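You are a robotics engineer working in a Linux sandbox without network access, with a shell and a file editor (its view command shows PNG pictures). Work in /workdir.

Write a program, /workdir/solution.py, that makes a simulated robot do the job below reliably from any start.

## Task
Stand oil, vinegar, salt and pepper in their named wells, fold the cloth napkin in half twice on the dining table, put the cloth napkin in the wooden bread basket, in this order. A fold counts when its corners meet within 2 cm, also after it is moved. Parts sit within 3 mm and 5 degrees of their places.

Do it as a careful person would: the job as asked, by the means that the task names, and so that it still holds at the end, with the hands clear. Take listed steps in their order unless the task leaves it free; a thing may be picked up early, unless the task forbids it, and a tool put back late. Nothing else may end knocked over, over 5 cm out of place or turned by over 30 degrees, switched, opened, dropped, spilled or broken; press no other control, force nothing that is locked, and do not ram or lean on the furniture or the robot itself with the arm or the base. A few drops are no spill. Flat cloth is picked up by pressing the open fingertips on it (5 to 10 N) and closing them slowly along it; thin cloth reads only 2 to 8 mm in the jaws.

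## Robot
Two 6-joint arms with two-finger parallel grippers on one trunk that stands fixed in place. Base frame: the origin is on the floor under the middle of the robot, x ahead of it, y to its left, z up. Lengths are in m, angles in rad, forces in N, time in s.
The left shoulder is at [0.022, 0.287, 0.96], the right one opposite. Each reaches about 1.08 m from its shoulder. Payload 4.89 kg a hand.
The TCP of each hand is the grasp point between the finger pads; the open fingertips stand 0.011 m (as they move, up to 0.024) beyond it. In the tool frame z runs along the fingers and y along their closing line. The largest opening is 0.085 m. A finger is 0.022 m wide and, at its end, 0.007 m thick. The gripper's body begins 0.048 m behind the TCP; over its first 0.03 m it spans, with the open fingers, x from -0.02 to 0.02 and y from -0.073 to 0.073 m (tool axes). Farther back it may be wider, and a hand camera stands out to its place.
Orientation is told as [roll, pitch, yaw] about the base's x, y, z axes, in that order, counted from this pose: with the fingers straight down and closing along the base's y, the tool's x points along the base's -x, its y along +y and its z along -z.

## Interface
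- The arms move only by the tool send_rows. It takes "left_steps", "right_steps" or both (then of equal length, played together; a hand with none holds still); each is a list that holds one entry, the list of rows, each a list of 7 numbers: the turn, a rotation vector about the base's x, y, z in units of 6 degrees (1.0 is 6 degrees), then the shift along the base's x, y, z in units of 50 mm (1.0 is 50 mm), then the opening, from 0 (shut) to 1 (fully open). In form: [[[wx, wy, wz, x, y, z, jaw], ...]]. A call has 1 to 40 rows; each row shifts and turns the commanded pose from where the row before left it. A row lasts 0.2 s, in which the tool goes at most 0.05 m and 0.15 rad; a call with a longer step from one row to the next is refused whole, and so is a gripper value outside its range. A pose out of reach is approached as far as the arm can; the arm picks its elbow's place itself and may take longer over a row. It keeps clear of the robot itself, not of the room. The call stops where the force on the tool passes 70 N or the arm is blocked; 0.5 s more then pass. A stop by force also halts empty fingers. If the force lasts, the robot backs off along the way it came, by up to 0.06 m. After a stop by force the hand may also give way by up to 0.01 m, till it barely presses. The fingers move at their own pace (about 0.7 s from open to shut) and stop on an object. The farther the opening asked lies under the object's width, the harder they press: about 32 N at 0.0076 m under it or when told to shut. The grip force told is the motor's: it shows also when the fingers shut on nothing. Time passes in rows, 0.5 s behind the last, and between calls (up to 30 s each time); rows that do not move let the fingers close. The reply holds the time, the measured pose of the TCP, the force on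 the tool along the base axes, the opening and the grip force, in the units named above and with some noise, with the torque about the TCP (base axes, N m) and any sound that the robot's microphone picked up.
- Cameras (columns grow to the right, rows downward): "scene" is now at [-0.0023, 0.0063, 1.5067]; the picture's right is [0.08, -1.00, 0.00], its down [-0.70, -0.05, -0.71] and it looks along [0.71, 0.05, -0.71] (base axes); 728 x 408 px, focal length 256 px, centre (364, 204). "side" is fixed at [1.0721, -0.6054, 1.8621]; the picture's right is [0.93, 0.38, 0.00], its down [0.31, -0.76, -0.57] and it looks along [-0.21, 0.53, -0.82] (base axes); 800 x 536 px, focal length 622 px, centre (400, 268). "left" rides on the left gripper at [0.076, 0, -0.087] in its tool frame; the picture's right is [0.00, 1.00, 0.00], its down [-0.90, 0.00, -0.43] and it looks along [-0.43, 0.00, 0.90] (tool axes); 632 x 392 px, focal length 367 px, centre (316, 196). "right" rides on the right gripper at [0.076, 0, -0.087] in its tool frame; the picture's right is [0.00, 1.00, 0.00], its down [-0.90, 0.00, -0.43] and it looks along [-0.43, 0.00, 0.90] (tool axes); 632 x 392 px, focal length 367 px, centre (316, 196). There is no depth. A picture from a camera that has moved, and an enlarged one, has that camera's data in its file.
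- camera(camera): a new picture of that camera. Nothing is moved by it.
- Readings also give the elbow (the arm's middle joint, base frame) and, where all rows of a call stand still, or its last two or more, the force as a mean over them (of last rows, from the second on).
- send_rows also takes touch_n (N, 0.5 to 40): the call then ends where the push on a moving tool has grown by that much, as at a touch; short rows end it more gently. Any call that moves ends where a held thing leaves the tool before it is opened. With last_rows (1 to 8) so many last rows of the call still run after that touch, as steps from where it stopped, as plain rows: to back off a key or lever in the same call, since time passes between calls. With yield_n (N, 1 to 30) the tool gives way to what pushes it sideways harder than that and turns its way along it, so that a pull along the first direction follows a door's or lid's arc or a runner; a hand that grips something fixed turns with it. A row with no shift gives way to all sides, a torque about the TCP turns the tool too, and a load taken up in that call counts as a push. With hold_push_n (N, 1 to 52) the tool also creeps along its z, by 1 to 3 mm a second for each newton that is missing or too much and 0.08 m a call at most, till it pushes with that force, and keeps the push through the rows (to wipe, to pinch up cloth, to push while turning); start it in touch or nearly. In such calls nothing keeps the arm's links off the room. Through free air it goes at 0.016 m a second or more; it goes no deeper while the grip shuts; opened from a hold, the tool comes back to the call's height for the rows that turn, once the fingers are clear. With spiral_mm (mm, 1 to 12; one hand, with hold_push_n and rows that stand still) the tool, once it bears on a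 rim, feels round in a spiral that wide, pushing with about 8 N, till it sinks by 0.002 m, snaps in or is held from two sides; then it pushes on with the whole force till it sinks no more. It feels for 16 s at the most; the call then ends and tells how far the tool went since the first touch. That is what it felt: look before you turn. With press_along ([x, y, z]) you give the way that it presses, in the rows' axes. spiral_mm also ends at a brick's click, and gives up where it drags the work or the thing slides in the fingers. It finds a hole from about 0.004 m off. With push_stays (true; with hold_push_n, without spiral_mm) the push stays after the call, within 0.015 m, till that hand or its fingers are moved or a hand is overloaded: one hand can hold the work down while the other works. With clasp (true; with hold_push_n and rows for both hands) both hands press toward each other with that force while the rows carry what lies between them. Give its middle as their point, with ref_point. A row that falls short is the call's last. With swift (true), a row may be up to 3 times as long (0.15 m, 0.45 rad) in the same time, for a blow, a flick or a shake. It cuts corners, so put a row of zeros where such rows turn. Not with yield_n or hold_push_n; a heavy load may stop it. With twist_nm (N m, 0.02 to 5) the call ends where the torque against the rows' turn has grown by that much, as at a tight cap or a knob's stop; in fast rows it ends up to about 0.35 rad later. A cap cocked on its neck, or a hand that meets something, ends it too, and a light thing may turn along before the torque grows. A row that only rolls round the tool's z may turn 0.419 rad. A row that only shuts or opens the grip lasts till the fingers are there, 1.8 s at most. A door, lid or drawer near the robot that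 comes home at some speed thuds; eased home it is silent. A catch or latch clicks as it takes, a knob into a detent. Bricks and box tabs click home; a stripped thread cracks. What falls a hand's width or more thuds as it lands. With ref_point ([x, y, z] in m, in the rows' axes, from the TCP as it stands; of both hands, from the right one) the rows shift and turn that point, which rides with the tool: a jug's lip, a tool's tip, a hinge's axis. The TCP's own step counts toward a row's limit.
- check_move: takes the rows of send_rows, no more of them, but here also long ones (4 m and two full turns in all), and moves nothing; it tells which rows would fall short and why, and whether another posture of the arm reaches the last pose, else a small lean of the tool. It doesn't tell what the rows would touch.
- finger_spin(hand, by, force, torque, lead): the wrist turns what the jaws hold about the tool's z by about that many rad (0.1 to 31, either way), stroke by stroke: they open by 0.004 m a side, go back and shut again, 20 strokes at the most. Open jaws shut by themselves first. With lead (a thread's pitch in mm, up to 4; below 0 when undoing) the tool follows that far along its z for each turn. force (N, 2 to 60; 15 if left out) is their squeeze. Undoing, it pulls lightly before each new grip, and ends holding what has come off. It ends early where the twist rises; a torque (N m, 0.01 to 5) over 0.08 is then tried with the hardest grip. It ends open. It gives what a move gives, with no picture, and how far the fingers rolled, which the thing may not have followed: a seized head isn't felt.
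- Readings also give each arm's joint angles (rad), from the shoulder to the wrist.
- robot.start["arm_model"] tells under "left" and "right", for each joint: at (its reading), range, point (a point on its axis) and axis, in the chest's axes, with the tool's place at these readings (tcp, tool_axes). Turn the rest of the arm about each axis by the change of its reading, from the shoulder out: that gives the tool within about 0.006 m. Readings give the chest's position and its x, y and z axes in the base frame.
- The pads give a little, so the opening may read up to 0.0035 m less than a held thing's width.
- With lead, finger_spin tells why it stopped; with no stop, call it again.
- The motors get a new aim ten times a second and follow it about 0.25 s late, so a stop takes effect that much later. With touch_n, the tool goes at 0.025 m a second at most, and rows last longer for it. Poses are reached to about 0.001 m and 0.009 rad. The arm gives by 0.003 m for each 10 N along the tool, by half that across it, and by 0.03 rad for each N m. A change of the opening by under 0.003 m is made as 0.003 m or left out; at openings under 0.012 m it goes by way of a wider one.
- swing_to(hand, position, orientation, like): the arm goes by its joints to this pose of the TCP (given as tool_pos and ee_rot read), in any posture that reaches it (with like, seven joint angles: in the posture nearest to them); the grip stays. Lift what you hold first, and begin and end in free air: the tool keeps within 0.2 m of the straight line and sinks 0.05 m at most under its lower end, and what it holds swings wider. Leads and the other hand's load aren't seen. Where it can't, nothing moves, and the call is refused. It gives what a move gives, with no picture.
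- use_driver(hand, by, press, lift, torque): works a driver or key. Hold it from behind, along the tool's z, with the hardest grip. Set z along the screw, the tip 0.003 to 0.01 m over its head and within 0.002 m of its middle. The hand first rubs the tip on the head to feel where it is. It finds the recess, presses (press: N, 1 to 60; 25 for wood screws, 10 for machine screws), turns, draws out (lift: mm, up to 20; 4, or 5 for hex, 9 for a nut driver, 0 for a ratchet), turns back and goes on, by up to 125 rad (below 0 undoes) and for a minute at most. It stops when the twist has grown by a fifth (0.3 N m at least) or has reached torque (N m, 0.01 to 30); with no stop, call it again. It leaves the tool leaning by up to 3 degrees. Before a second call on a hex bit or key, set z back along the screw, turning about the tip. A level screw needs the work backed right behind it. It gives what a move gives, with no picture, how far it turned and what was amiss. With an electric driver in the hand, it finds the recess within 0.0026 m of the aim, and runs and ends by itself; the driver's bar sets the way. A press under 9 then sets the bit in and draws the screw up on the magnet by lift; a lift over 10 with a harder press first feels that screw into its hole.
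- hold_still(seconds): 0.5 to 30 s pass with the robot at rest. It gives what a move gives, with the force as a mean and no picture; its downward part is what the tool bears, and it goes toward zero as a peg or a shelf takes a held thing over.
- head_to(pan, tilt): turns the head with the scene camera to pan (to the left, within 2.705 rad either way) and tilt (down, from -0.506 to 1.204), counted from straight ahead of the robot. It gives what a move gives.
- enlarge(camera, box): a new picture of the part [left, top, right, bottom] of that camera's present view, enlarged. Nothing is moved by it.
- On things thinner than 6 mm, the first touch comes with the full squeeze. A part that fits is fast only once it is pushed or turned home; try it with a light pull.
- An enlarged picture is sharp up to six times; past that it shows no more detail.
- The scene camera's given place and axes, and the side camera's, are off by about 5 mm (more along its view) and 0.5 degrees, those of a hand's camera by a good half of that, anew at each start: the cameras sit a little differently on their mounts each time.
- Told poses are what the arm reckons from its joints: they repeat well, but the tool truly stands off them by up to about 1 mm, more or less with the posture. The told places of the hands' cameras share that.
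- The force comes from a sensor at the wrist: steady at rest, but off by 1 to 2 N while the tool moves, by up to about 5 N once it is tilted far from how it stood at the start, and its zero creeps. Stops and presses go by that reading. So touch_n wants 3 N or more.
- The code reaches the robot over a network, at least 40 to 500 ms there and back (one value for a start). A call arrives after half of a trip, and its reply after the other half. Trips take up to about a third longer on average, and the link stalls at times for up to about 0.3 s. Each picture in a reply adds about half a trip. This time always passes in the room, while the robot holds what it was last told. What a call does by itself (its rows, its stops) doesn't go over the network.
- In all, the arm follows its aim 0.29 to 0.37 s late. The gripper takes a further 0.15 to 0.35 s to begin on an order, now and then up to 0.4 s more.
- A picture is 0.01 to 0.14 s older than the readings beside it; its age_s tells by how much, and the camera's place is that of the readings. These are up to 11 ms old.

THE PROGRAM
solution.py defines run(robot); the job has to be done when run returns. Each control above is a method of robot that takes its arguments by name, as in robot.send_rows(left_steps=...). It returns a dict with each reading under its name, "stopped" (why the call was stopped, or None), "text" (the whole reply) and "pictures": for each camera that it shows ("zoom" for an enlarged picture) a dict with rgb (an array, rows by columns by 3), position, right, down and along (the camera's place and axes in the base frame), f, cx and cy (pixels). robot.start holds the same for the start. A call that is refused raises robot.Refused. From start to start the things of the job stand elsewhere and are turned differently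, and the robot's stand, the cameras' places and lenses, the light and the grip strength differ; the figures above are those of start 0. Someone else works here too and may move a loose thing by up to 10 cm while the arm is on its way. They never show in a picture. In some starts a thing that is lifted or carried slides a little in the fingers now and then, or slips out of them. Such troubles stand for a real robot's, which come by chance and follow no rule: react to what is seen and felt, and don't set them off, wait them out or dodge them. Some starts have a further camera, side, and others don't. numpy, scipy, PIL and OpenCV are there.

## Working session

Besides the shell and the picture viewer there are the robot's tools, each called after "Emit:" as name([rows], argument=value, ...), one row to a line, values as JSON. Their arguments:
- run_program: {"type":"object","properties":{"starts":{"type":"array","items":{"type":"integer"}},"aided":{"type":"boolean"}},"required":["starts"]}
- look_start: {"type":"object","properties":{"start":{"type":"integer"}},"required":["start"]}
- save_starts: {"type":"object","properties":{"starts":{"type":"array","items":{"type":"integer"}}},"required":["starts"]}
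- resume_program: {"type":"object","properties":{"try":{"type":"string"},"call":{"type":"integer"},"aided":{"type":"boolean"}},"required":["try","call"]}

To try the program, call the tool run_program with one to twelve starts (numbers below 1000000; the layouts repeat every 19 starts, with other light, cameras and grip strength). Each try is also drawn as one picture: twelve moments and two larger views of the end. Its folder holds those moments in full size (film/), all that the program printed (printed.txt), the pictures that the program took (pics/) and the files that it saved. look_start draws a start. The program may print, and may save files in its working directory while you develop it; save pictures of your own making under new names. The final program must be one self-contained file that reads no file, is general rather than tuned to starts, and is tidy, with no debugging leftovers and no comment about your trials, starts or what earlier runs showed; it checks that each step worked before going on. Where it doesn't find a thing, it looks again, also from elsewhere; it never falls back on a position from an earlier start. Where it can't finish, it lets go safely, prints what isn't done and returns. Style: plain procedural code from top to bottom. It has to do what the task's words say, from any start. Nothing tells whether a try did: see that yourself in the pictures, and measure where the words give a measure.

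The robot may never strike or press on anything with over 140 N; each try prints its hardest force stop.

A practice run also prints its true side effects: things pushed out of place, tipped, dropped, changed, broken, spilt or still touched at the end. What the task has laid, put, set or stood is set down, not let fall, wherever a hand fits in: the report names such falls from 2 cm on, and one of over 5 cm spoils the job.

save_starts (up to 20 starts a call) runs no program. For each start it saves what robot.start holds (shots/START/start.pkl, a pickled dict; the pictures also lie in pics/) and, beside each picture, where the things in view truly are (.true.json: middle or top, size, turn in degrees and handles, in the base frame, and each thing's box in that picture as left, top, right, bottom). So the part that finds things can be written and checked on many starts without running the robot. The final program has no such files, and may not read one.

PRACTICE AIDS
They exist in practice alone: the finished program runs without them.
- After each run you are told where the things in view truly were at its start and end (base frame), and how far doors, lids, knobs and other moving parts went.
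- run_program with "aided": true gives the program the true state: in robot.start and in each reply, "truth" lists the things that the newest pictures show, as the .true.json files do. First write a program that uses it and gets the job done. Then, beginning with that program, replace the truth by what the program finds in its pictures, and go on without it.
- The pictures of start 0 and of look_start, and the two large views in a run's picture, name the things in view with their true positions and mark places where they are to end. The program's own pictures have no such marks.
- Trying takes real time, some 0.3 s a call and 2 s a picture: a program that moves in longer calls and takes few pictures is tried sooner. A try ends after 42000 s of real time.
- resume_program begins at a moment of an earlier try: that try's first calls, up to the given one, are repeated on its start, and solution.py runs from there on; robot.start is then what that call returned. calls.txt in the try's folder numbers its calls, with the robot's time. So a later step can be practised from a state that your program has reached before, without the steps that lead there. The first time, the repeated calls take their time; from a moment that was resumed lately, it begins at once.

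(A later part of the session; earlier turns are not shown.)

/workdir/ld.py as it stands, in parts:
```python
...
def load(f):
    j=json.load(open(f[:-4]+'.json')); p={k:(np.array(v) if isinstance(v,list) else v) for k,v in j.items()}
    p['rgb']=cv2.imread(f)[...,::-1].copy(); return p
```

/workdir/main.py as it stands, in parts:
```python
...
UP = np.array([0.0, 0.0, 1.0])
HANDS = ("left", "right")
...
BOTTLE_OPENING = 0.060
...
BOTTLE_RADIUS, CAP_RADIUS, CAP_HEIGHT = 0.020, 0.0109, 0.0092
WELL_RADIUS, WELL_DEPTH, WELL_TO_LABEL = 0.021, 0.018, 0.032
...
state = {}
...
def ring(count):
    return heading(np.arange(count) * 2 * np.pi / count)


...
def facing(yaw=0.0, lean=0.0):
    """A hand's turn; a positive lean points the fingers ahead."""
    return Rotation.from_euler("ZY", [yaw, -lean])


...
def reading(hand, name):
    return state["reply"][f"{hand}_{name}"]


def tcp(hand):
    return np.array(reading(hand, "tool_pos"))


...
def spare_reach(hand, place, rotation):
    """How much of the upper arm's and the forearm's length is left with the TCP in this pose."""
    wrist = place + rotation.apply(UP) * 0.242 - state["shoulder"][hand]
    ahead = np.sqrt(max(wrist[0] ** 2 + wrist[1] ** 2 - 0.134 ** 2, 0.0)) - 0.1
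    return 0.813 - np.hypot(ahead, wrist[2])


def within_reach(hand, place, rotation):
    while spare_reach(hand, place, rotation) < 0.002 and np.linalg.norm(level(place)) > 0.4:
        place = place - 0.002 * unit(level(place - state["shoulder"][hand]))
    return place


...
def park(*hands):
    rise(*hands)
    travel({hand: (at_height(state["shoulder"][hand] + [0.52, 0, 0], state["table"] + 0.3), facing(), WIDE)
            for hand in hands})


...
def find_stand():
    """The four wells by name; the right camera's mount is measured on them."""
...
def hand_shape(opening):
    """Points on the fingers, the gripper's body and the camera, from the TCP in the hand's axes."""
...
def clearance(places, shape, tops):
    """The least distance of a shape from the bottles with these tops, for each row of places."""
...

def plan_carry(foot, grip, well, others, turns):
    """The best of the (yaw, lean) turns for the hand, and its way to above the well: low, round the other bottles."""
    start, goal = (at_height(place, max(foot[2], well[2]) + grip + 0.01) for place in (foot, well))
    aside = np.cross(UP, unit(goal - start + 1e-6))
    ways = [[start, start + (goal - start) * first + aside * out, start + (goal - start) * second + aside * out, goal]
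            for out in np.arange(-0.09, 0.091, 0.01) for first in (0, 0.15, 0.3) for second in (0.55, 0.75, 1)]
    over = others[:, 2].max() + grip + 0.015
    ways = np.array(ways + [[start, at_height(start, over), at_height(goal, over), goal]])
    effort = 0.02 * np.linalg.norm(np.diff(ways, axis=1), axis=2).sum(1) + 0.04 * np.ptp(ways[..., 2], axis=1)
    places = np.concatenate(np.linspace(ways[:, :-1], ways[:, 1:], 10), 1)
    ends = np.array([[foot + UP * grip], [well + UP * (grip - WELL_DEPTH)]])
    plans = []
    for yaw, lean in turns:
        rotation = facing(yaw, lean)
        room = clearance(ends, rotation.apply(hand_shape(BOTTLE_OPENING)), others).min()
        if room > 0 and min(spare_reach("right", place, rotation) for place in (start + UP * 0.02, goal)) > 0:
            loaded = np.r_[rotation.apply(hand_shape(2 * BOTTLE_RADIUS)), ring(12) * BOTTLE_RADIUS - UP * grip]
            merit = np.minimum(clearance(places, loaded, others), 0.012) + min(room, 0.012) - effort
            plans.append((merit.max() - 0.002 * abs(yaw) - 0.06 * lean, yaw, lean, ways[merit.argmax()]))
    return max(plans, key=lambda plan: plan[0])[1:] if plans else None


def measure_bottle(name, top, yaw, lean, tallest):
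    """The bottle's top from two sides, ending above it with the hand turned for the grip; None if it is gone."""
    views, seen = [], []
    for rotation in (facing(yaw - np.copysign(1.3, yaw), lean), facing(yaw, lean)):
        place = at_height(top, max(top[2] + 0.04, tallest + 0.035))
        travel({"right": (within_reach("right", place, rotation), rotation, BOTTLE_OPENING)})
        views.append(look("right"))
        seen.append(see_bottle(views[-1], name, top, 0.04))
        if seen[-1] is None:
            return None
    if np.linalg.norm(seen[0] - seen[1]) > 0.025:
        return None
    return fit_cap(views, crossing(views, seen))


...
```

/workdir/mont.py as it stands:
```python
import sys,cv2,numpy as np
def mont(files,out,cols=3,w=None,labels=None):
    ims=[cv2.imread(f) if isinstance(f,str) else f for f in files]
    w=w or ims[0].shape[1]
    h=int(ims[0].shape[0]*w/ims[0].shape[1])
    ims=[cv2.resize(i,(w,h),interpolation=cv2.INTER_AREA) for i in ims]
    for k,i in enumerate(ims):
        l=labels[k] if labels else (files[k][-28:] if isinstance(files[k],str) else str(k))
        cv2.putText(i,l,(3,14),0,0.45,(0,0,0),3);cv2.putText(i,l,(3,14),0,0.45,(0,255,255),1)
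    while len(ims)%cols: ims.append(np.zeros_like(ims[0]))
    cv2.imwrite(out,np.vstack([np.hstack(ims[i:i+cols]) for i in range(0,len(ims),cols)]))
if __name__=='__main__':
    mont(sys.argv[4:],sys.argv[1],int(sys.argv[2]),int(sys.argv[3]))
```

```bash
cd /workdir && sed -n 680,1000p main.py; cat dev.py
```

```text
    top = plan and measure_bottle(name, tops[name], *plan[:2], others[:, 2].max())
    if top is None:
        return False
    tops[name] = top
    plan = plan_carry(top - UP * height, grip, well, others, [plan[:2]])
    if plan is None:
        return False
    rotation, way = facing(*plan[:2]), plan[2]
    foot_in_hand = grip_bottle(name, top, grip, rotation)
    seated = (foot_in_hand is not None and carry_bottle(way[:-1], rotation)
              and seat_bottle(well, foot_in_hand, rotation))
    if not seated and carry_bottle(way[::-1], rotation):
        lower_bottle(top[2] - height + grip - 0.004, rotation)
    let_go_of_bottle()
    if seated:
        tops[name] = well + UP * (height - WELL_DEPTH)
    return seated and not not_in_their_wells({name: tops[name]})


def stand_bottles():
    """Put each bottle in its well. Returns where their tops then are."""
    wells, tops = find_stand(), {}
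    board = wells["oil"][2] - STAND_HEIGHT
    for name in BOTTLE_HEIGHT:
        for _ in range(5):
            well = find_well(name, wells[name])
            shifted = np.linalg.norm(well - wells[name]) > 0.004
            wells[name] = well
            find_bottles([other for other in BOTTLE_HEIGHT if shifted or other not in state["done"]], tops, board)
            if stand_bottle(name, well, tops):
                state["done"].append(name)
                break
        else:
            raise Stuck(f"the {name} did not go into its well")
    park("right")
    return tops


# ---------------------------------------------------------------- handling cloth

def holds_cloth(*hands):
    return all(0.0008 < reading(hand, "grip_width") < 0.012 for hand in hands)


def pinch(spots, opening, regrip=0.0):
    """Press each hand's open fingertips on its (spot, turn) and shut them along the cloth; True if all hold it.

    To regrip, the fingers open a little and take the ridge they have raised higher up, so that no layer is loose."""
    for height, step in ((0.05, 0.04), (0.0035, 0.02)):
        slide({hand: (at_height(spot, state["table"] + FINGERTIP + height), rotation, opening)
               for hand, (spot, rotation) in spots.items()}, step)
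    follow({hand: [(tcp(hand), turn(hand), opening * part) for part in (1, 1, 1, 1, 1, 0.75, 0.5, 0.25, 0)]
            for hand in spots}, hold_push_n=7)
    if regrip:
        rows = [(0, 0.014)] + [(regrip, 0.014)] * 3 + [(regrip, 0)] * 2
        follow({hand: [(tcp(hand) + UP * up, turn(hand), width) for up, width in rows] for hand in spots})
    return holds_cloth(*spots)


def hoist(spots, height, step):
    """Lift the pinched cloth until the fingertips are this far over the table; True if it is still held."""
    slide({hand: (at_height(tcp(hand), state["table"] + FINGERTIP + height), rotation, 0.0)
           for hand, (_, rotation) in spots.items()}, step)
    return holds_cloth(*spots)


def lay_down(ends, direction, profile, sweep):
    """Lay hanging cloth down along the direction, up to each hand's (end, turn), and let go of it.

    The profile's rows are the fingertips' distance before the end, their height over it and the hand's tilt.
    Opening, the fingers sweep on past the end, which flattens the crease."""
    profile = np.array(profile)[::-1]

    def pose(hand, before):
        end, rotation = ends[hand]
        height, tilt = (np.interp(before, profile[:, 0], profile[:, column]) for column in (1, 2))
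        rotation = Rotation.from_rotvec(np.cross(UP, direction) * tilt) * rotation
        return end - direction * before + UP * height + rotation.apply(UP) * FINGERTIP, rotation, 0.0

    befores = [profile[-1, 0], *np.arange(0, profile[-1, 0], 0.012)[::-1]]
    if not slide({hand: pose(hand, befores[0]) for hand in ends}, 0.02, 0.08):
        follow({hand: [pose(hand, before) for before in befores] for hand in ends})
    slope = np.sin(profile[0, 2])
    rows = [(0.003 * k, 0.004 * k * slope, 0.0085 * k) for k in (1, 2, 3)]
    rows += [(0.009 + sweep * k / 3, 0.012 * slope + 0.002 * k, 0.0255) for k in (1, 2, 3)]
    follow({hand: [(tcp(hand) + direction * on + UP * up, turn(hand), width) for on, up, width in rows]
            for hand in ends})
    rise(*ends)


def drop_pinch(*hands):
    """Give up a pinch: lower whatever is held onto the table, open and go up."""
    slide({hand: (at_height(tcp(hand), state["table"] + FINGERTIP + 0.015), turn(hand), None) for hand in hands}, 0.02)
    follow({hand: [(tcp(hand), turn(hand), 0.03)] for hand in hands})
    rise(*hands)


def extent(outline, ahead):
    """The middle of an outline and its size along `ahead` and across, from the middle parts of its four sides."""
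    axes = np.array([ahead, np.cross(UP, ahead)])
    local = outline @ axes.T
    local -= (centre := (local.min(0) + local.max(0)) / 2)
    sides = np.array([[np.median(local[(abs(local[:, 1 - axis]) < 0.04) & (sign * local[:, axis] > 0), axis])
                       for sign in (-1, 1)] for axis in (0, 1)])
    return at_height((centre + sides.mean(1)) @ axes, outline[0, 2]), sides[:, 1] - sides[:, 0]


# ---------------------------------------------------------------- folding the napkin

def basket_axes(yaw):
    return heading([yaw, yaw + np.pi / 2])


def touching_point(corners, basket):
    """Where the basket stands on the napkin's edge or right against it, or None."""
    middle, yaw = basket
    square = ring(180) / abs(ring(180)).max(1, keepdims=True) * BASKET_HALF
    rim = middle + square[:, :2] @ basket_axes(yaw)
    napkin = corners[:, :2].astype(np.float32)
    depth = np.array([cv2.pointPolygonTest(napkin, (float(x), float(y)), True) for x, y, _ in rim])
    return rim[depth.argmax()] if depth.max() > -0.005 else None


def push_basket_off(corners, basket, touch, most):
    """Hold the napkin down with the right hand, and push the basket off its edge from inside with the left."""
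    middle, yaw = basket
    away = unit(corners[2] + corners[3] - corners[0] - corners[1])
    touch = touch + unit(middle - touch) * 0.012
    line = np.concatenate([start + np.arange(0, 0.3, 0.002)[:, None] * away for start in (middle, touch)])
    inside = abs((line - middle) @ basket_axes(yaw).T).max(1) < BASKET_HALF - BASKET_WALL - 0.022
    finger, hold = line[inside][-1], touch - away * 0.26
    holding, pushing = facing(bearing(-away)), facing(yaw)
    for height, step in ((0.14, 0.04), (0.03, 0.025)):
        travel({"right": (within_reach("right", at_height(hold, state["table"] + height), holding), holding, 0.025),
                "left": (at_height(finger, state["table"] + height + 0.008), pushing, 0.0)}, step)
    follow({"right": [(tcp("right"), turn("right"), 0.025)] * 6}, hold_push_n=25, push_stays=True)
    start, unloaded = tcp("left"), np.array(reading("left", "force"))
    for stroke in np.arange(0.008, most + 0.013, 0.008):
        slide({"left": (start + away * stroke, pushing, None)}, 0.004)
        pull = np.linalg.norm(level(reading("left", "force") - unloaded))
        if pull > 25 or (stroke > 0.028 and pull < 2):
            break
    slide({"left": (tcp("left") - away * 0.008, pushing, None)})
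    rise(*HANDS)
    park("right")


def clear_napkin(middle):
    """Find the flat napkin and make sure that the basket is off it. Returns its corners and the basket."""
    basket = find_basket()
    home = basket[0]
    for tries_left in (2, 1, 0):
        outline, view = find_cloth(middle, 0.3)
        box = rectangle(outline)
        seen = [cloth_corner(view, corner, corner - box.mean(0)) for corner in box]
        corners = np.array([rough if corner is None else corner for rough, corner in zip(box, seen)])
        touch, leeway = touching_point(corners, basket), 0.045 - np.linalg.norm(basket[0] - home)
        if touch is None or leeway < 0.015 or not tries_left:
            return corners, basket
        push_basket_off(corners, basket, touch, leeway)
        basket = find_basket(basket[0])


def side_grips(corners):
    """For each hand, the spot on the first fold's line near its side of the napkin, and its turn there."""
    ahead = unit(corners[1] + corners[2] - corners[0] - corners[3])
    inset = np.cross(UP, ahead) * 0.03
    return ahead, {"right": (corners[:2].mean(0) + inset, facing(bearing(-inset))),
                   "left": (corners[2:].mean(0) - inset, facing(bearing(inset)))}


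def corners_from_above(corners):
    """Bring both hands over the napkin's sides and measure the corners from there; None if one is not in place."""
    ahead, spots = side_grips(corners)
    travel({hand: (within_reach(hand, spot + UP * 0.21 - ahead * 0.02, rotation), rotation, FIRST["opening"])
            for hand, (spot, rotation) in spots.items()})
    views = [look("right")] * 2 + [look("left")] * 2
    seen = [cloth_corner(view, corner, corner - corners.mean(0)) for view, corner in zip(views, corners)]
    return None if any(corner is None for corner in seen) else np.array(seen)


FIRST = {"opening": 0.038, "tilt": 0.55, "sweep": 0.025}
SECOND = {"opening": 0.065, "tilt": 0.5, "sweep": 0.035, "shift": 0.0, "skew": 0.0, "regrip": 0.008}
CARRY = {"opening": 0.044, "tilt": 0.25, "sweep": 0.012}


def first_fold(corners):
    """Pinch the napkin's middle line at both sides, lift until the halves hang together, and lay them down.

    Returns the middle of the folded strip and the napkin's width."""
    for _ in range(3):
        measured = corners_from_above(corners)
        if measured is not None:
            ahead, spots = side_grips(measured)
            width = np.linalg.norm(measured[1] + measured[2] - measured[0] - measured[3]) / 2
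            hang = (width - FIRST["opening"]) / 2
            if pinch(spots, FIRST["opening"]):
                state["table"] = np.mean([tcp(hand)[2] for hand in HANDS]) - FINGERTIP
                if hoist(spots, hang + 0.02, 0.02):
                    ends = {hand: (at_height(spot - ahead * 0.12, state["table"]), rotation)
                            for hand, (spot, rotation) in spots.items()}
                    lay_down(ends, -ahead, [(0.18, hang + 0.022, 0.3), (0, 0.01, FIRST["tilt"])], FIRST["sweep"])
                    park("right")
                    return measured.mean(0) - ahead * 0.055, width
            drop_pinch(*HANDS)
        park("right")
        corners = rectangle(find_cloth(corners.mean(0), 0.3)[0])
    raise Stuck("the napkin could not be picked up for the first fold")


def measure_strip(middle, width):
    """The middle of the once-folded napkin, on the line that brings its open corners together, and its yaw."""
    outline, view = find_cloth(at_height(middle, state["table"] + 0.002), width / 2)
    box = rectangle(outline)
    ahead, left = basket_axes(bearing(box[1] + box[2] - box[0] - box[3]))
    ends = [cloth_corner(view, box[1], ahead - left), cloth_corner(view, box[2], ahead + left)]
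    ends = box[1:3] if any(end is None for end in ends) else np.array(ends)
    left = unit(ends[1] - ends[0])
    middle, size = extent(outline, np.cross(left, UP))
    if abs(size - [width / 2, width]).max() > 0.025:
        raise Stuck("the first fold did not come out even")
    return middle + left * ((ends.mean(0) - middle) @ left), bearing(left) - np.pi / 2


def second_fold(middle, width):
    """Pinch the strip's middle with the left hand, lift until the halves hang together, and lay them down.

    Returns the middle of the folded square and the direction of its closed side."""
    hang = (width + 0.01 - SECOND["opening"]) / 2 + SECOND["regrip"]
    for _ in range(3):
        middle, yaw = measure_strip(middle, width)
        if "first fold" not in state["done"]:
            state["done"].append("first fold")
        left, rotation = heading(yaw + np.pi / 2), facing(yaw + SECOND["skew"])
        spots = {"left": (middle + left * SECOND["shift"], rotation)}
        if pinch(spots, SECOND["opening"], SECOND["regrip"]) and hoist(spots, hang + 0.035, 0.02):
            profile = [(0.18, hang + 0.03, 0.15), (0.125, hang - 0.015, 0.25), (0, 0.012, SECOND["tilt"])]
            lay_down({"left": (at_height(middle + left * 0.04, state["table"]), rotation)}, left, profile, SECOND["sweep"])
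            return middle - left * 0.01, left
        drop_pinch("left")
    raise Stuck("the napkin could not be picked up for the second fold")


# ---------------------------------------------------------------- putting the napkin in the basket

def measure_square(middle, spine, width):
    """The twice-folded napkin's outline, its middle, and how far it is from there to its closed side."""
    outline, _ = find_cloth(middle + UP * 0.002, width / 2)
    middle, size = extent(outline, spine)
    if abs(size - width / 2).max() > 0.025:
        raise Stuck("the napkin does not lie folded to a quarter")
    return outline, middle - UP * 0.002, size[0] / 2


def stow_napkin(middle, spine, width, basket):
    """Pinch the folded napkin by its closed side, so that the layers hang together, and lay it in the basket."""
    middle = at_height(middle, state["table"])
    for _ in range(3):
        floor, yaw = basket = find_basket(basket[0])
        _, middle, half = measure_square(middle, spine, width)
        if "second fold" not in state["done"]:
            state["done"].append("second fold")
        spots = {"left": (middle + spine * (half - CARRY["opening"] / 2 + 0.004), facing(bearing(spine) - np.pi / 2))}
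        if not (pinch(spots, CARRY["opening"]) and hoist(spots, 0.175, 0.025)):
            drop_pinch("left")
            continue
        spine = heading(yaw + np.pi / 2)
        profile = [(0.205, 0.17, 0), (0.195, 0.13, 0), (0.07, 0.058, 0), (0.035, 0.03, CARRY["tilt"] / 2), (0, 0.012, CARRY["tilt"])]
        lay_down({"left": (at_height(floor + spine * 0.04, state["table"] + BASKET_FLOOR), facing(yaw))}, spine, profile, CARRY["sweep"])
        outline, middle, _ = measure_square(floor, spine, width)
        floor, yaw = basket = find_basket(floor)
        if abs((outline - floor) @ basket_axes(yaw).T).max() < BASKET_HALF:
            state["done"].append("napkin in the basket")
            return
    raise Stuck("the napkin did not end up inside the basket")


# ---------------------------------------------------------------- the job

def let_go_safely():
    """Set down whatever the hands hold, and take them out of the way."""
    for hand in HANDS:
        if state["opening"][hand] == 0 and reading(hand, "grip_width") > 0.0008:
            slide({hand: (at_height(tcp(hand), state["table"] + 0.04), turn(hand), None)}, 0.005, touch_n=4)
            set_opening(hand, reading(hand, "grip_width") + 0.015)
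    park(*HANDS)


def run(robot):
    start = robot.start
    state.update(robot=robot, reply=start, table=USUAL_TABLE_HEIGHT, done=[], opening=dict.fromkeys(HANDS, WIDE),
                 mount={hand: np.zeros(6) for hand in HANDS},
                 shoulder={hand: np.add(start["chest position"], start["arm_model"][hand]["point"][0]) for hand in HANDS})
    try:
        park(*HANDS)
        corners = find_table()
        park("left")
        seats = stand_bottles()
        corners, basket = clear_napkin(corners.mean(0))
        middle, width = first_fold(corners)
        middle, spine = second_fold(middle, width)
        stow_napkin(middle, spine, width, basket)
        park("left")
        for name in not_in_their_wells(seats):
            state["done"].remove(name)
    except (Stuck, robot.Refused) as trouble:
        print(f"Stopped: {trouble}.")
    try:
        let_go_safely()
    except (Stuck, robot.Refused) as trouble:
        print(f"The hands could not be cleared: {trouble}.")
    steps = [*BOTTLE_HEIGHT, "first fold", "second fold", "napkin in the basket"]
    missing = [step for step in steps if step not in state["done"]]
    print("Not done: " + ", ".join(missing) if missing else "All done.")
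import numpy as np, cv2, time, pickle
from scipy.spatial.transform import Rotation as Rot, Slerp
np.set_printoptions(precision=4,suppress=True,linewidth=200)
S={}
def init(robot):
    S['robot']=robot; S['r']=robot.start; S['n']=0
    if 'left_tool_pos' not in robot.start: S['r']=robot.hold_still(seconds=0.5)
    S['jaw']={h:(lambda w,f: 0.0 if f>5 else min(1,w/0.085))(S['r'][h+'_grip_width'],S['r'][h+'_grasp_force']) for h in('left','right')}
def pos(h): return np.array(S['r'][h+'_tool_pos'])
def rot(h): return Rot.from_euler('xyz',S['r'][h+'_ee_rot'])
def ori(yaw=0,pitch=0,roll=0): return Rot.from_euler('z',yaw)*Rot.from_euler('y',pitch)*Rot.from_euler('x',roll)
def axis(R): return R.apply([0,0,-1.0])
def play(tr,**kw):
    """tr: hand -> list of (p,R,jaw); long legs are cut"""
    rows={h:[] for h in tr}; last={h:(pos(h),rot(h)) for h in tr}
    for i in range(len(next(iter(tr.values())))):
        leg={h:(np.array(tr[h][i][0])-last[h][0],(tr[h][i][1]*last[h][1].inv()).as_rotvec()) for h in tr}
        n=max(max(int(np.linalg.norm(d)/0.045),int(np.linalg.norm(w)/0.14))+1 for d,w in leg.values())
        for h,(d,w) in leg.items():
            rows[h]+=[[float(v) for v in list(w/n/np.radians(6))+list(d/n/0.05)+[tr[h][i][2]]]]*n
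            last[h]=(np.array(tr[h][i][0]),tr[h][i][1]); S['jaw'][h]=tr[h][i][2]
    for i in range(0,len(rows[h]),40):
        S['r']=S['robot'].send_rows(**{h+'_steps':[rows[h][i:i+40]] for h in rows},**kw)
        if S['r']['stopped']: print('  stopped:',S['r']['stopped']); break
    if not kw:
        for h in tr:
            e=np.linalg.norm(pos(h)-last[h][0])
            if e>0.006: print('  stopped SHORT',h,last[h][0],pos(h))
    return S['r']
def go(step=0.04,turn=0.12,**kw):
    tg={h:kw.pop(h) for h in('left','right') if h in kw}
    n=1
    for h,(p,R,j) in tg.items():
        n=max(n,int(np.linalg.norm(np.array(p)-pos(h))/step)+1,int((R*rot(h).inv()).magnitude()/turn)+1)
    tr={}
    for h,(p,R,j) in tg.items():
        j=S['jaw'][h] if j is None else j
        w=(R*rot(h).inv()).as_rotvec()
        tr[h]=[(pos(h)+(np.array(p)-pos(h))*k/n,Rot.from_rotvec(w*k/n)*rot(h),j) for k in range(1,n+1)]
    return play(tr,**kw)
def jaws(hs,j,n=1,**kw):
    return play({h:[(pos(h),rot(h),S['jaw'][h]+(j-S['jaw'][h])*k/n) for k in range(1,n+1)] for h in hs},**kw)
def cam(c): 
    r=S['robot'].camera(camera=c); S['truth']=r.get('truth'); return r['pictures'][c]
def proj(pic,P):
    d=np.array(P)-pic['position']; z=d@pic['along']
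    return np.stack([pic['cx']+pic['f']*(d@pic['right'])/z,pic['cy']+pic['f']*(d@pic['down'])/z],-1)
def zoom(c,P,half):
    pic=S['robot'].start['pictures'][c] if c in S['robot'].start.get('pictures',{}) else S.setdefault('pic'+c,None) or cam(c)
    S['pic'+c]=pic
    u,v=proj(pic,P); s=half*pic['f']/((np.array(P)-pic['position'])@pic['along'])
    H,W=pic['rgb'].shape[:2]
    r=S['robot'].enlarge(camera=c,box=[int(max(0,u-s*1.5)),int(max(0,v-s)),int(min(W,u+s*1.5)),int(min(H,v+s))]); S['truth']=r.get('truth')
    return r['pictures']['zoom']
def thing(n,key='centre'):
    t=S.get('truth') or S['robot'].start['truth']
    t=t['things'] if isinstance(t,dict) else t
    for o in t:
        if o['name']==n and key in o: return o
def corners(): return np.array(thing('cloth napkin')['own_corners'])
def rep(tag):
    o=thing('cloth napkin')
    print(tag,'t',S['r']['t'],*[f"{h[0]} {pos(h)} w{S['r'][h+'_grip_width']} g{S['r'][h+'_grasp_force']} F{S['r'][h+'_force']}" for h in('left','right')])
    if o: print('     ',o['own_corners'],'top',o.get('top_z'),'open',o.get('lies_open'),{k:v for k,v in o.items() if k not in('name','centre','corners','own_corners','top_z','lies_open','box')})
def tipoff(w): return 0.011+0.013*np.sqrt(max(0,1-(w/0.085)**2.5))
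def pinch(h,xy,R,w=0.03,push=7,n=8,z=0.75):
    a=axis(R); tip=np.array([xy[0],xy[1],z])
    go(**{h:(tip-a*0.024+[0,0,0.04],R,w/0.085)})
    go(**{h:(tip-a*0.024+[0,0,0.012],R,w/0.085)})
    go(step=0.003,touch_n=3,**{h:(tip-a*0.024+[0,0,-0.012],R,None)})
    print('  touch',h,pos(h),S['r'][h+'_force'])
    j=w/0.085
    play({h:[(pos(h),rot(h),j)]*3+[(pos(h),rot(h),j*(1-k/n)) for k in range(1,n+1)]+[(pos(h),rot(h),0)]*2},hold_push_n=push)
    print('  shut',h,pos(h),S['r'][h+'_force'],S['r'][h+'_grip_width'],S['r'][h+'_grasp_force'])
def unit(v): return np.array(v)/np.linalg.norm(v)
import os,re
def startno(): return int(re.search(r'start(\d+)',os.getcwd()).group(1))
T0=time.time()
def wall(): return round(time.time()-T0)
def pinch2(tg,w=0.03,push=7,n=4,z=0.75,pre=True):
    """tg: hand -> (xy,R)"""
    tp={h:np.array([xy[0],xy[1],z])-axis(R)*0.024 for h,(xy,R) in tg.items()}
    j=w/0.085
    if pre: go(**{h:(tp[h]+[0,0,0.05],tg[h][1],j) for h in tg})
    go(step=0.02,**{h:(tp[h]+[0,0,0.004+0.011*abs(tg[h][1].apply([1,0,0])[2])],tg[h][1],j) for h in tg})
    play({h:[(pos(h),rot(h),j)]*5+[(pos(h),rot(h),j*(1-k/n)) for k in range(1,n+1)] for h in tg},hold_push_n=push)
    for h in tg: print('  shut',h,S['r']['t'],wall(),pos(h),S['r'][h+'_force'],S['r'][h+'_grip_width'],S['r'][h+'_grasp_force'])
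import builtins
def print(*a):
    with open('log.txt','a') as f: builtins.print(*a,file=f)
UP=np.array([0,0,1.0])
def ortho(pic,z,c,half,res=0.001):
    g=np.arange(-half,half,res); X,Y=np.meshgrid(c[0]-g,c[1]-g,indexing='ij')
    P=np.stack([X,Y,np.full_like(X,z)],-1); uv=(proj(pic,P)-0.5).astype('f4')
    return cv2.remap(np.ascontiguousarray(pic['rgb']),uv[...,0],uv[...,1],cv2.INTER_LINEAR),P
def outline(pic,c,z=0.752,half=0.3):
    im,P=ortho(pic,z,c,half); f=cv2.GaussianBlur(im.astype('f4'),(0,0),1)
    m=((f[...,2]-f[...,0])/(f[...,2]+f[...,0]+20)>0.16).astype('u1')
    m=cv2.morphologyEx(m,cv2.MORPH_OPEN,np.ones((3,3)))
    k=max(cv2.findContours(m,cv2.RETR_EXTERNAL,cv2.CHAIN_APPROX_NONE)[0],key=cv2.contourArea)[:,0]
    return P[k[:,1],k[:,0]]
def gaps(tag):
    c=corners()[:,:2]; d=lambda i,j: np.round((c[i]-c[j])*1000).astype(int)
    print('GAP',tag,'NR-FR',d(0,1),'NL-FL',d(3,2),'FL-FR',d(2,1),'NL-NR',d(3,0),'top',thing('cloth napkin')['top_z'],'max',round(1000*max(np.linalg.norm(a-b) for a in c for b in c)))
def top(tag,c,h='left'):
    go(**{h:((c[0]-0.06,c[1],1.0),ori(),1)})
    pic=cam(h); gaps(tag)
    im,P=ortho(pic,0.753,c,0.19)
    for k,q in enumerate(corners()):
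        cv2.circle(im,(int((c[1]+0.19-q[1])*1000),int((c[0]+0.19-q[0])*1000)),2,[(255,0,0),(0,255,0),(255,255,0),(255,0,255)][k],-1)
    cv2.imwrite(f'top_{tag}.png',im[...,::-1]); return pic

def guard(f):
    def run(robot):
        try: f(robot)
        except Exception as e:
            import traceback; print('  stopped EXC',traceback.format_exc())
    return run
def lay(R,d,end,prof,z=0.75):
    """prof: (back, height, tilt)"""
    ax=np.cross(UP,d); prof=np.array(prof)
    def at(h,b,hh,t):
        Q=Rot.from_rotvec(ax*t)*R[h]
        return (np.array([*end[h][:2],z])-d*b+UP*hh-axis(Q)*0.0245,Q,0)
    go(step=0.02,turn=0.08,**{h:at(h,*prof[0]) for h in R})
    bs=np.arange(0,prof[0,0],0.012)[::-1]
    play({h:[at(h,*prof[0])]+[at(h,b,np.interp(b,prof[::-1,0],prof[::-1,1]),np.interp(b,prof[::-1,0],prof[::-1,2])) for b in bs] for h in R})
def release(hs,d,sweep):
    s=abs(axis(rot(hs[0]))@d)
    play({h:[(pos(h)+d*0.003*k+UP*0.004*k*s,rot(h),0.1*k) for k in range(1,4)]+[(pos(h)+d*(0.009+sweep*k/3)+UP*(0.012*s+0.002*k),rot(h),0.3) for k in range(1,4)] for h in hs})
    go(step=0.03,**{h:(pos(h)+UP*0.09,rot(h),None) for h in hs})
def pinch3(tg,w,mode,push=7,z=0.75):
    tp={h:np.array([xy[0],xy[1],z])-axis(R)*0.024 for h,(xy,R) in tg.items()}
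    j=w/0.085; je=0.013/0.085 if mode=='A' else 0
    go(**{h:(tp[h]+[0,0,0.05],tg[h][1],j) for h in tg})
    go(step=0.02,**{h:(tp[h]+[0,0,0.004],tg[h][1],j) for h in tg})
    play({h:[(pos(h),rot(h),j)]*5+[(pos(h),rot(h),j+(je-j)*k/4) for k in range(1,5)] for h in tg},hold_push_n=push)
    a={h:(S['r'][h+'_grip_width'],S['r'][h+'_grasp_force'],pos(h)[2]) for h in tg}
    if mode=='A':
        play({h:[(pos(h)+UP*0.003,rot(h),je)]*2+[(pos(h)+UP*0.003,rot(h),0)]*2 for h in tg})
    elif mode=='B':
        play({h:[(pos(h)+UP*0.003,rot(h),0)]*2+[(pos(h)+UP*0.003,rot(h),0.013/0.085)]*2+[(pos(h)+UP*0.003,rot(h),0)]*2 for h in tg})
    for h in tg: print('  shut',h,S['r']['t'],wall(),a[h],pos(h),S['r'][h+'_force'],S['r'][h+'_grip_width'],S['r'][h+'_grasp_force'])
def pinch4(tg,w,up,push=7,z=0.75,re=0.014):
    tp={h:np.array([xy[0],xy[1],z])-axis(R)*0.024 for h,(xy,R) in tg.items()}
    j=w/0.085
    go(**{h:(tp[h]+[0,0,0.05],tg[h][1],j) for h in tg})
    go(step=0.02,**{h:(tp[h]+[0,0,0.004],tg[h][1],j) for h in tg})
    play({h:[(pos(h),rot(h),j)]*5+[(pos(h),rot(h),j*(1-k/4)) for k in range(1,5)] for h in tg},hold_push_n=push)
    a={h:[(S['r'][h+'_grip_width'],S['r'][h+'_grasp_force'])] for h in tg}
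    if up:
        je=re/0.085
        play({h:[(pos(h),rot(h),je)]+[(pos(h)+UP*up,rot(h),je)]*3+[(pos(h)+UP*up,rot(h),0)]*2 for h in tg})
    for h in tg: print('  shut',h,S['r']['t'],wall(),pos(h),S['r'][h+'_force'],'first',a[h][0][0],a[h][0][1],S['r'][h+'_grip_width'],S['r'][h+'_grasp_force'])
```

```bash
cd /workdir && cat t_plan.py; cat res.sh; nproc
```

```text
from main import *
import time
np.set_printoptions(precision=3,suppress=True,linewidth=200)
state.update(table=.75,shoulder={'right':np.array([.06,-.42,.96]),'left':np.array([.06,.42,.96])})
W=dict(zip(BOTTLE_HEIGHT,np.array([[.7625,-.204,.792],[.7625,-.276,.792],[.6925,-.204,.792],[.6925,-.276,.792]])))
for mv in (None,('salt',(.854,-.193)),('oil',(.94,-.24)),('salt',(.945,-.17))):
  tops=dict(zip(BOTTLE_HEIGHT,np.array([(.925,-.285,.865),(.85,-.195,.865),(.925,-.195,.840),(.85,-.285,.840)])))
  for n,h in BOTTLE_HEIGHT.items():
    if mv and mv[0]==n: tops[n][:2]=mv[1]
    grip=min(h-.026,.066); o=np.array([t for k,t in tops.items() if k!=n]); t=time.time()
    turns = [(yaw, lean) for lean in (0.0, 0.15, 0.3) for yaw in np.radians(np.arange(-90, 91, 15))]
    p=plan_carry(tops[n]-UP*h,grip,W[n],o,turns)
    R=facing(*p[:2]); pl=np.concatenate(np.linspace(p[2][:-1],p[2][1:],40),0)
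    if not mv or mv[0]==n: print(n,round(np.degrees(p[0])),p[1],p[2][:,:].tolist().__repr__()[:0],p[2][1],p[2][2],'way %.4f'%clearance(pl,np.r_[R.apply(hand_shape(.04)),ring(24)*.02-UP*grip],o),'ends',clearance(np.array([[tops[n]-UP*(h-grip)],[W[n]+UP*(grip-.018)]]),R.apply(hand_shape(.06)),o),'%.1fs'%(time.time()-t))
    tops[n]=W[n]+UP*(h-.018)
#!/bin/bash
cd /workdir; for d in $(ls -d runs/$1_* | sort -V); do echo "== ${d#*start} $(head -1 $d/log.txt) $(grep shut $d/log.txt | awk '{printf "%.1f>%.1f/%d ", 1000*$(NF-3),1000*$(NF-1),$NF}') $(grep -E 'stopped.*(SHORT|EXC)' $d/log.txt | cut -c1-80)"; grep GAP $d/log.txt | sed -e 's/GAP 1\(.*\)FL-FR.*top/1\1/' -e 's/max 3..$//' -e 's/GAP//' -e 's/\[ */[/g' -e 's/  */ /g'| tr '\n' '|'; echo; done
python3 mont.py my/a.png ${2:-9} ${3:-220} $(for d in $(ls -d runs/$1_* | sort -V); do ls $d/top_*.png; done)
2
```

```bash
cd /workdir && python3 - <<'EOF'
s=open('main.py').read()
old=s[s.index('    wrist = place + rotation.apply(UP) * 0.242'):s.index('def within_reach')]
new='''    x, y, z = np.moveaxis(place + rotation.apply(UP) * 0.242 - state["shoulder"][hand], -1, 0)
    return 0.813 - np.hypot(np.sqrt(np.maximum(x ** 2 + y ** 2 - 0.134 ** 2, 0.0)) - 0.1, z)


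'''
s=s.replace(old,new)
old=s[s.index('    places = np.concatenate(np.linspace(ways'):s.index('def measure_bottle')]
new='''    places = np.concatenate(np.linspace(ways[:, :-1], ways[:, 1:], 14), 1)
    ends = np.array([[foot + UP * grip], [well + UP * (grip - WELL_DEPTH)]])
    plans = []
    for yaw, lean in turns:
        rotation = facing(yaw, lean)
        room = clearance(ends, rotation.apply(hand_shape(BOTTLE_OPENING)), others).min()
        reached = spare_reach("right", ways + UP * 0.02, rotation).min(1) > 0
        if room > 0 and reached.any():
            loaded = np.r_[rotation.apply(hand_shape(2 * BOTTLE_RADIUS)), ring(16) * BOTTLE_RADIUS - UP * grip]
            merit = np.where(reached, safety(clearance(places, loaded, others)) + safety(room) - effort, -np.inf)
            plans.append((merit.max() - 0.002 * abs(yaw) - 0.06 * lean, yaw, lean, ways[merit.argmax()]))
    return max(plans, key=lambda plan: plan[0])[1:] if plans else None


'''
s=s.replace(old,new)
s=s.replace('''def plan_carry(''','''def safety(gap):
    """What a gap is worth: a narrow one counts heavily, and a wide one no more than a sufficient one."""
    return np.interp(gap, [-0.05, 0.0, 0.007, 0.012], [-1.0, -0.04, 0.007, 0.012])


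def plan_carry(''')
open('main.py','w').write(s)
EOF
sed -i "s/('salt',(.945,-.17)))/('salt',(.945,-.17)),('vinegar',(.89,-.24)),('pepper',(.93,-.3)),('oil',(.89,-.24)),('oil',(.83,-.24)))/" t_plan.py; python3 t_plan.py; python3 -m pyflakes main.py 2>&1 | head
```

```text
oil 0 0.0  [ 0.86  -0.353  0.868] [ 0.795 -0.321  0.868] way 0.0146 ends [0.031 0.059] 2.0s
vinegar -45 0.0  [ 0.85  -0.195  0.868] [ 0.802 -0.24   0.868] way 0.0129 ends [0.025 0.02 ] 1.9s
salt 0 0.0  [ 0.852 -0.118  0.85 ] [ 0.748 -0.122  0.85 ] way 0.0134 ends [0.051 0.039] 1.5s
pepper 30 0.0  [ 0.799 -0.342  0.85 ] [ 0.728 -0.338  0.85 ] way 0.0123 ends [0.017 0.013] 0.9s
salt -30 0.0  [ 0.801 -0.136  0.85 ] [ 0.729 -0.141  0.85 ] way 0.0131 ends [0.019 0.029] 1.0s
oil 75 0.15  [ 0.94  -0.24   0.946] [ 0.762 -0.204  0.946] way 0.0075 ends [0.008 0.018] 1.0s
salt 0 0.15  [ 0.859 -0.101  0.85 ] [ 0.745 -0.116  0.85 ] way 0.0136 ends [0.06  0.043] 0.9s
vinegar -90 0.0  [ 0.846 -0.232  0.868] [ 0.814 -0.241  0.868] way 0.0118 ends [0.014 0.022] 1.3s
pepper 30 0.0  [ 0.853 -0.352  0.85 ] [ 0.746 -0.342  0.85 ] way 0.0145 ends [0.075 0.013] 1.3s
oil -90 0.0  [ 0.89  -0.24   0.946] [ 0.762 -0.204  0.946] way 0.0150 ends [0.014 0.016] 0.6s
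oil -90 0.0  [ 0.83  -0.24   0.868] [ 0.793 -0.22   0.868] way 0.0091 ends [0.016 0.016] 0.6s
python3.13: No module named pyflakes
```

```bash
cd /workdir && cat > shim.py <<'EOF'


# ======================= development shim (not part of the final program)
import builtins as _b, functools as _ft, time as _time, traceback as _tb, os as _os, re as _re
np.set_printoptions(precision=4, suppress=True, linewidth=220)
_T0 = _time.time()
_S = {"depth": 0, "truth": {}, "calls": 0}
def _log(*a):
    with open("log.txt", "a") as f: _b.print(*a, file=f)
def _short(v):
    if isinstance(v, dict): return "<view>" if "rgb" in v else "{" + ", ".join(f"{k}:{_short(x)}" for k, x in v.items()) + "}"
    if isinstance(v, (list, tuple)): return "(" + ", ".join(_short(x) for x in v[:6]) + (",.." if len(v) > 6 else "") + ")"
    if isinstance(v, Rotation): return "R" + str(v.as_euler("ZYX").round(2))
    if isinstance(v, np.ndarray): return str(v.tolist() if v.dtype == bool else v.round(4).tolist()).replace(" ", "") if v.size <= 15 else f"<{v.shape}>"
    if isinstance(v, (float, np.floating)): return f"{v:.4f}"
    return str(v)
def _trace(name):
    f = globals()[name]
    @_ft.wraps(f)
    def g(*a, **k):
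        _S["depth"] += 1
        try: r = f(*a, **k)
        finally: _S["depth"] -= 1
        _log(f"{state['reply']['t']:6.1f} #{_S['calls']} w{_time.time()-_T0:.0f} " + " " * _S["depth"] + name, a[0] if a and isinstance(a[0], str) else "", "->", _short(r))
        if name in _AFTER: _AFTER[name](a, r)
        return r
    globals()[name] = g
def _thing(n): return _S["truth"].get(n)
def _gaps(tag):
    o = _thing("cloth napkin")
    if not o or "own_corners" not in o: return
    c = np.array(o["own_corners"])[:, :2]; d = lambda i, j: np.round((c[i] - c[j]) * 1000).astype(int)
    _log("GAP", tag, "NR-FR", d(0, 1), "NL-FL", d(3, 2), "FL-FR", d(2, 1), "NL-NR", d(3, 0), "top", o["top_z"], "max", round(1000 * max(np.linalg.norm(a - b) for a in c for b in c)), "C", o["own_corners"])
_N = {"oil": "oil cruet", "vinegar": "vinegar cruet", "salt": "salt cellar", "pepper": "pepper pot"}
def _bottle(a, r):
    o = _thing(_N[a[0]])
    if o: _log("   TRUE", a[0], {k: v for k, v in o.items() if k not in ("name", "box")})
def _widths(a, r): _log("   widths", *[(h, reading(h, "grip_width"), reading(h, "grasp_force"), round(tcp(h)[2], 4)) for h in a[0]])
_AFTER = {"measure_strip": lambda a, r: _gaps("1"), "measure_square": lambda a, r: _gaps("2" if "second fold" not in state["done"] else "3"),
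          "measure_bottle": _bottle, "stand_bottle": _bottle, "pinch": _widths, "hoist": _widths,
          "calibrate": lambda a, r: _log("   mount", state["mount"][a[0]])}
for _n in ("find_table find_stand calibrate find_well find_bottles find_cloth find_basket plan_carry measure_bottle grip_bottle "
           "lower_bottle seat_bottle carry_bottle not_in_their_wells stand_bottle pinch hoist lay_down drop_pinch extent touching_point "
           "push_basket_off clear_napkin corners_from_above first_fold measure_strip second_fold measure_square stow_napkin see_basket").split():
    if _n in globals(): _trace(_n)
class _Robot:
    def __init__(self, robot): self._r = robot; self.start = robot.start; self.Refused = robot.Refused
    def __getattr__(self, name):
        f = getattr(self._r, name)
        def g(**k):
            r = f(**k); _S["calls"] += 1
            t = r.get("truth")
            if t:
                for o in (t["things"] if isinstance(t, dict) else t):
                    if "centre" in o or "own_corners" in o: _S["truth"][o["name"]] = o
            if r.get("stopped"): _log(f"{r['t']:6.1f} #{_S['calls']}    stopped:", str(r["stopped"])[:110], [(h, r[h + "_tool_pos"], r[h + "_force"]) for h in HANDS if h + "_steps" in k])
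            return r
        return g
_run = run
def print(*a): _log("PRINT", *a); _b.print(*a)
def _start(): return int(_re.search(r"start(\d+)", _os.getcwd()).group(1))
def run(robot):
    try:
        if "_setup" in globals(): _setup(_start())
        _run(_Robot(robot))
    except Exception:
        _log("EXC", _tb.format_exc())
    _log("END wall", round(_time.time() - _T0), "cpu", round(_time.process_time()))
EOF
cat > chk.py <<'EOF'
import ast,sys,builtins,symtable
src=open(sys.argv[1]).read()
top=symtable.symtable(src,'x','exec')
names={s.get_name() for s in top.get_symbols() if s.is_assigned() or s.is_imported() or s.is_namespace()}
used=set()
def walk(t):
    for s in t.get_symbols():
        if s.is_referenced() and (s.is_global() or t is top):
            used.add(s.get_name())
            if s.get_name() not in names and not hasattr(builtins,s.get_name()): print('undefined',s.get_name(),'in',t.get_name())
    for c in t.get_children(): walk(c)
walk(top)
print('unused:',sorted(names-used-{'run'}))
print('long lines:',[i+1 for i,l in enumerate(src.split('\n')) if len(l)>120])
EOF
python3 chk.py main.py; cat main.py shim.py > solution.py; python3 -c "import solution"; python3 - <<'EOF'
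import pickle
s=pickle.load(open('/workdir/shots/0/start.pkl','rb'))
print(list(s.keys())); print(s['arm_model']['left']['point'][0], s['arm_model']['left'].keys())
EOF
ls runs | tail -3
```

```text
unused: []
long lines: [922, 952, 953, 977]
['stopped', 'text', 't', 'left_tool_pos', 'left_ee_rot', 'left_force', 'left_moment', 'left_grip_width', 'left_grasp_force', 'left_joint angles', 'left_elbow', 'right_tool_pos', 'right_ee_rot', 'right_force', 'right_moment', 'right_grip_width', 'right_grasp_force', 'right_joint angles', 'right_elbow', 'chest position', 'chest axes', 'head pan, tilt', 'pictures', 'arm_model']
[0.06, 0.42, 0.0] dict_keys(['at', 'range', 'point', 'axis', 'slides', 'tcp', 'tool_axes'])
011_start7
011_start8
011_start9
```

```bash
cd /workdir && cat > exp.py <<'EOF'

def _cloth_only():
    find_stand(); park("right"); return {}
def _setup(n):
    global stand_bottles
    if n in (6, 16, 3): stand_bottles = _cloth_only
EOF
cat main.py shim.py exp.py > solution.py
```

```text
(no output)
```

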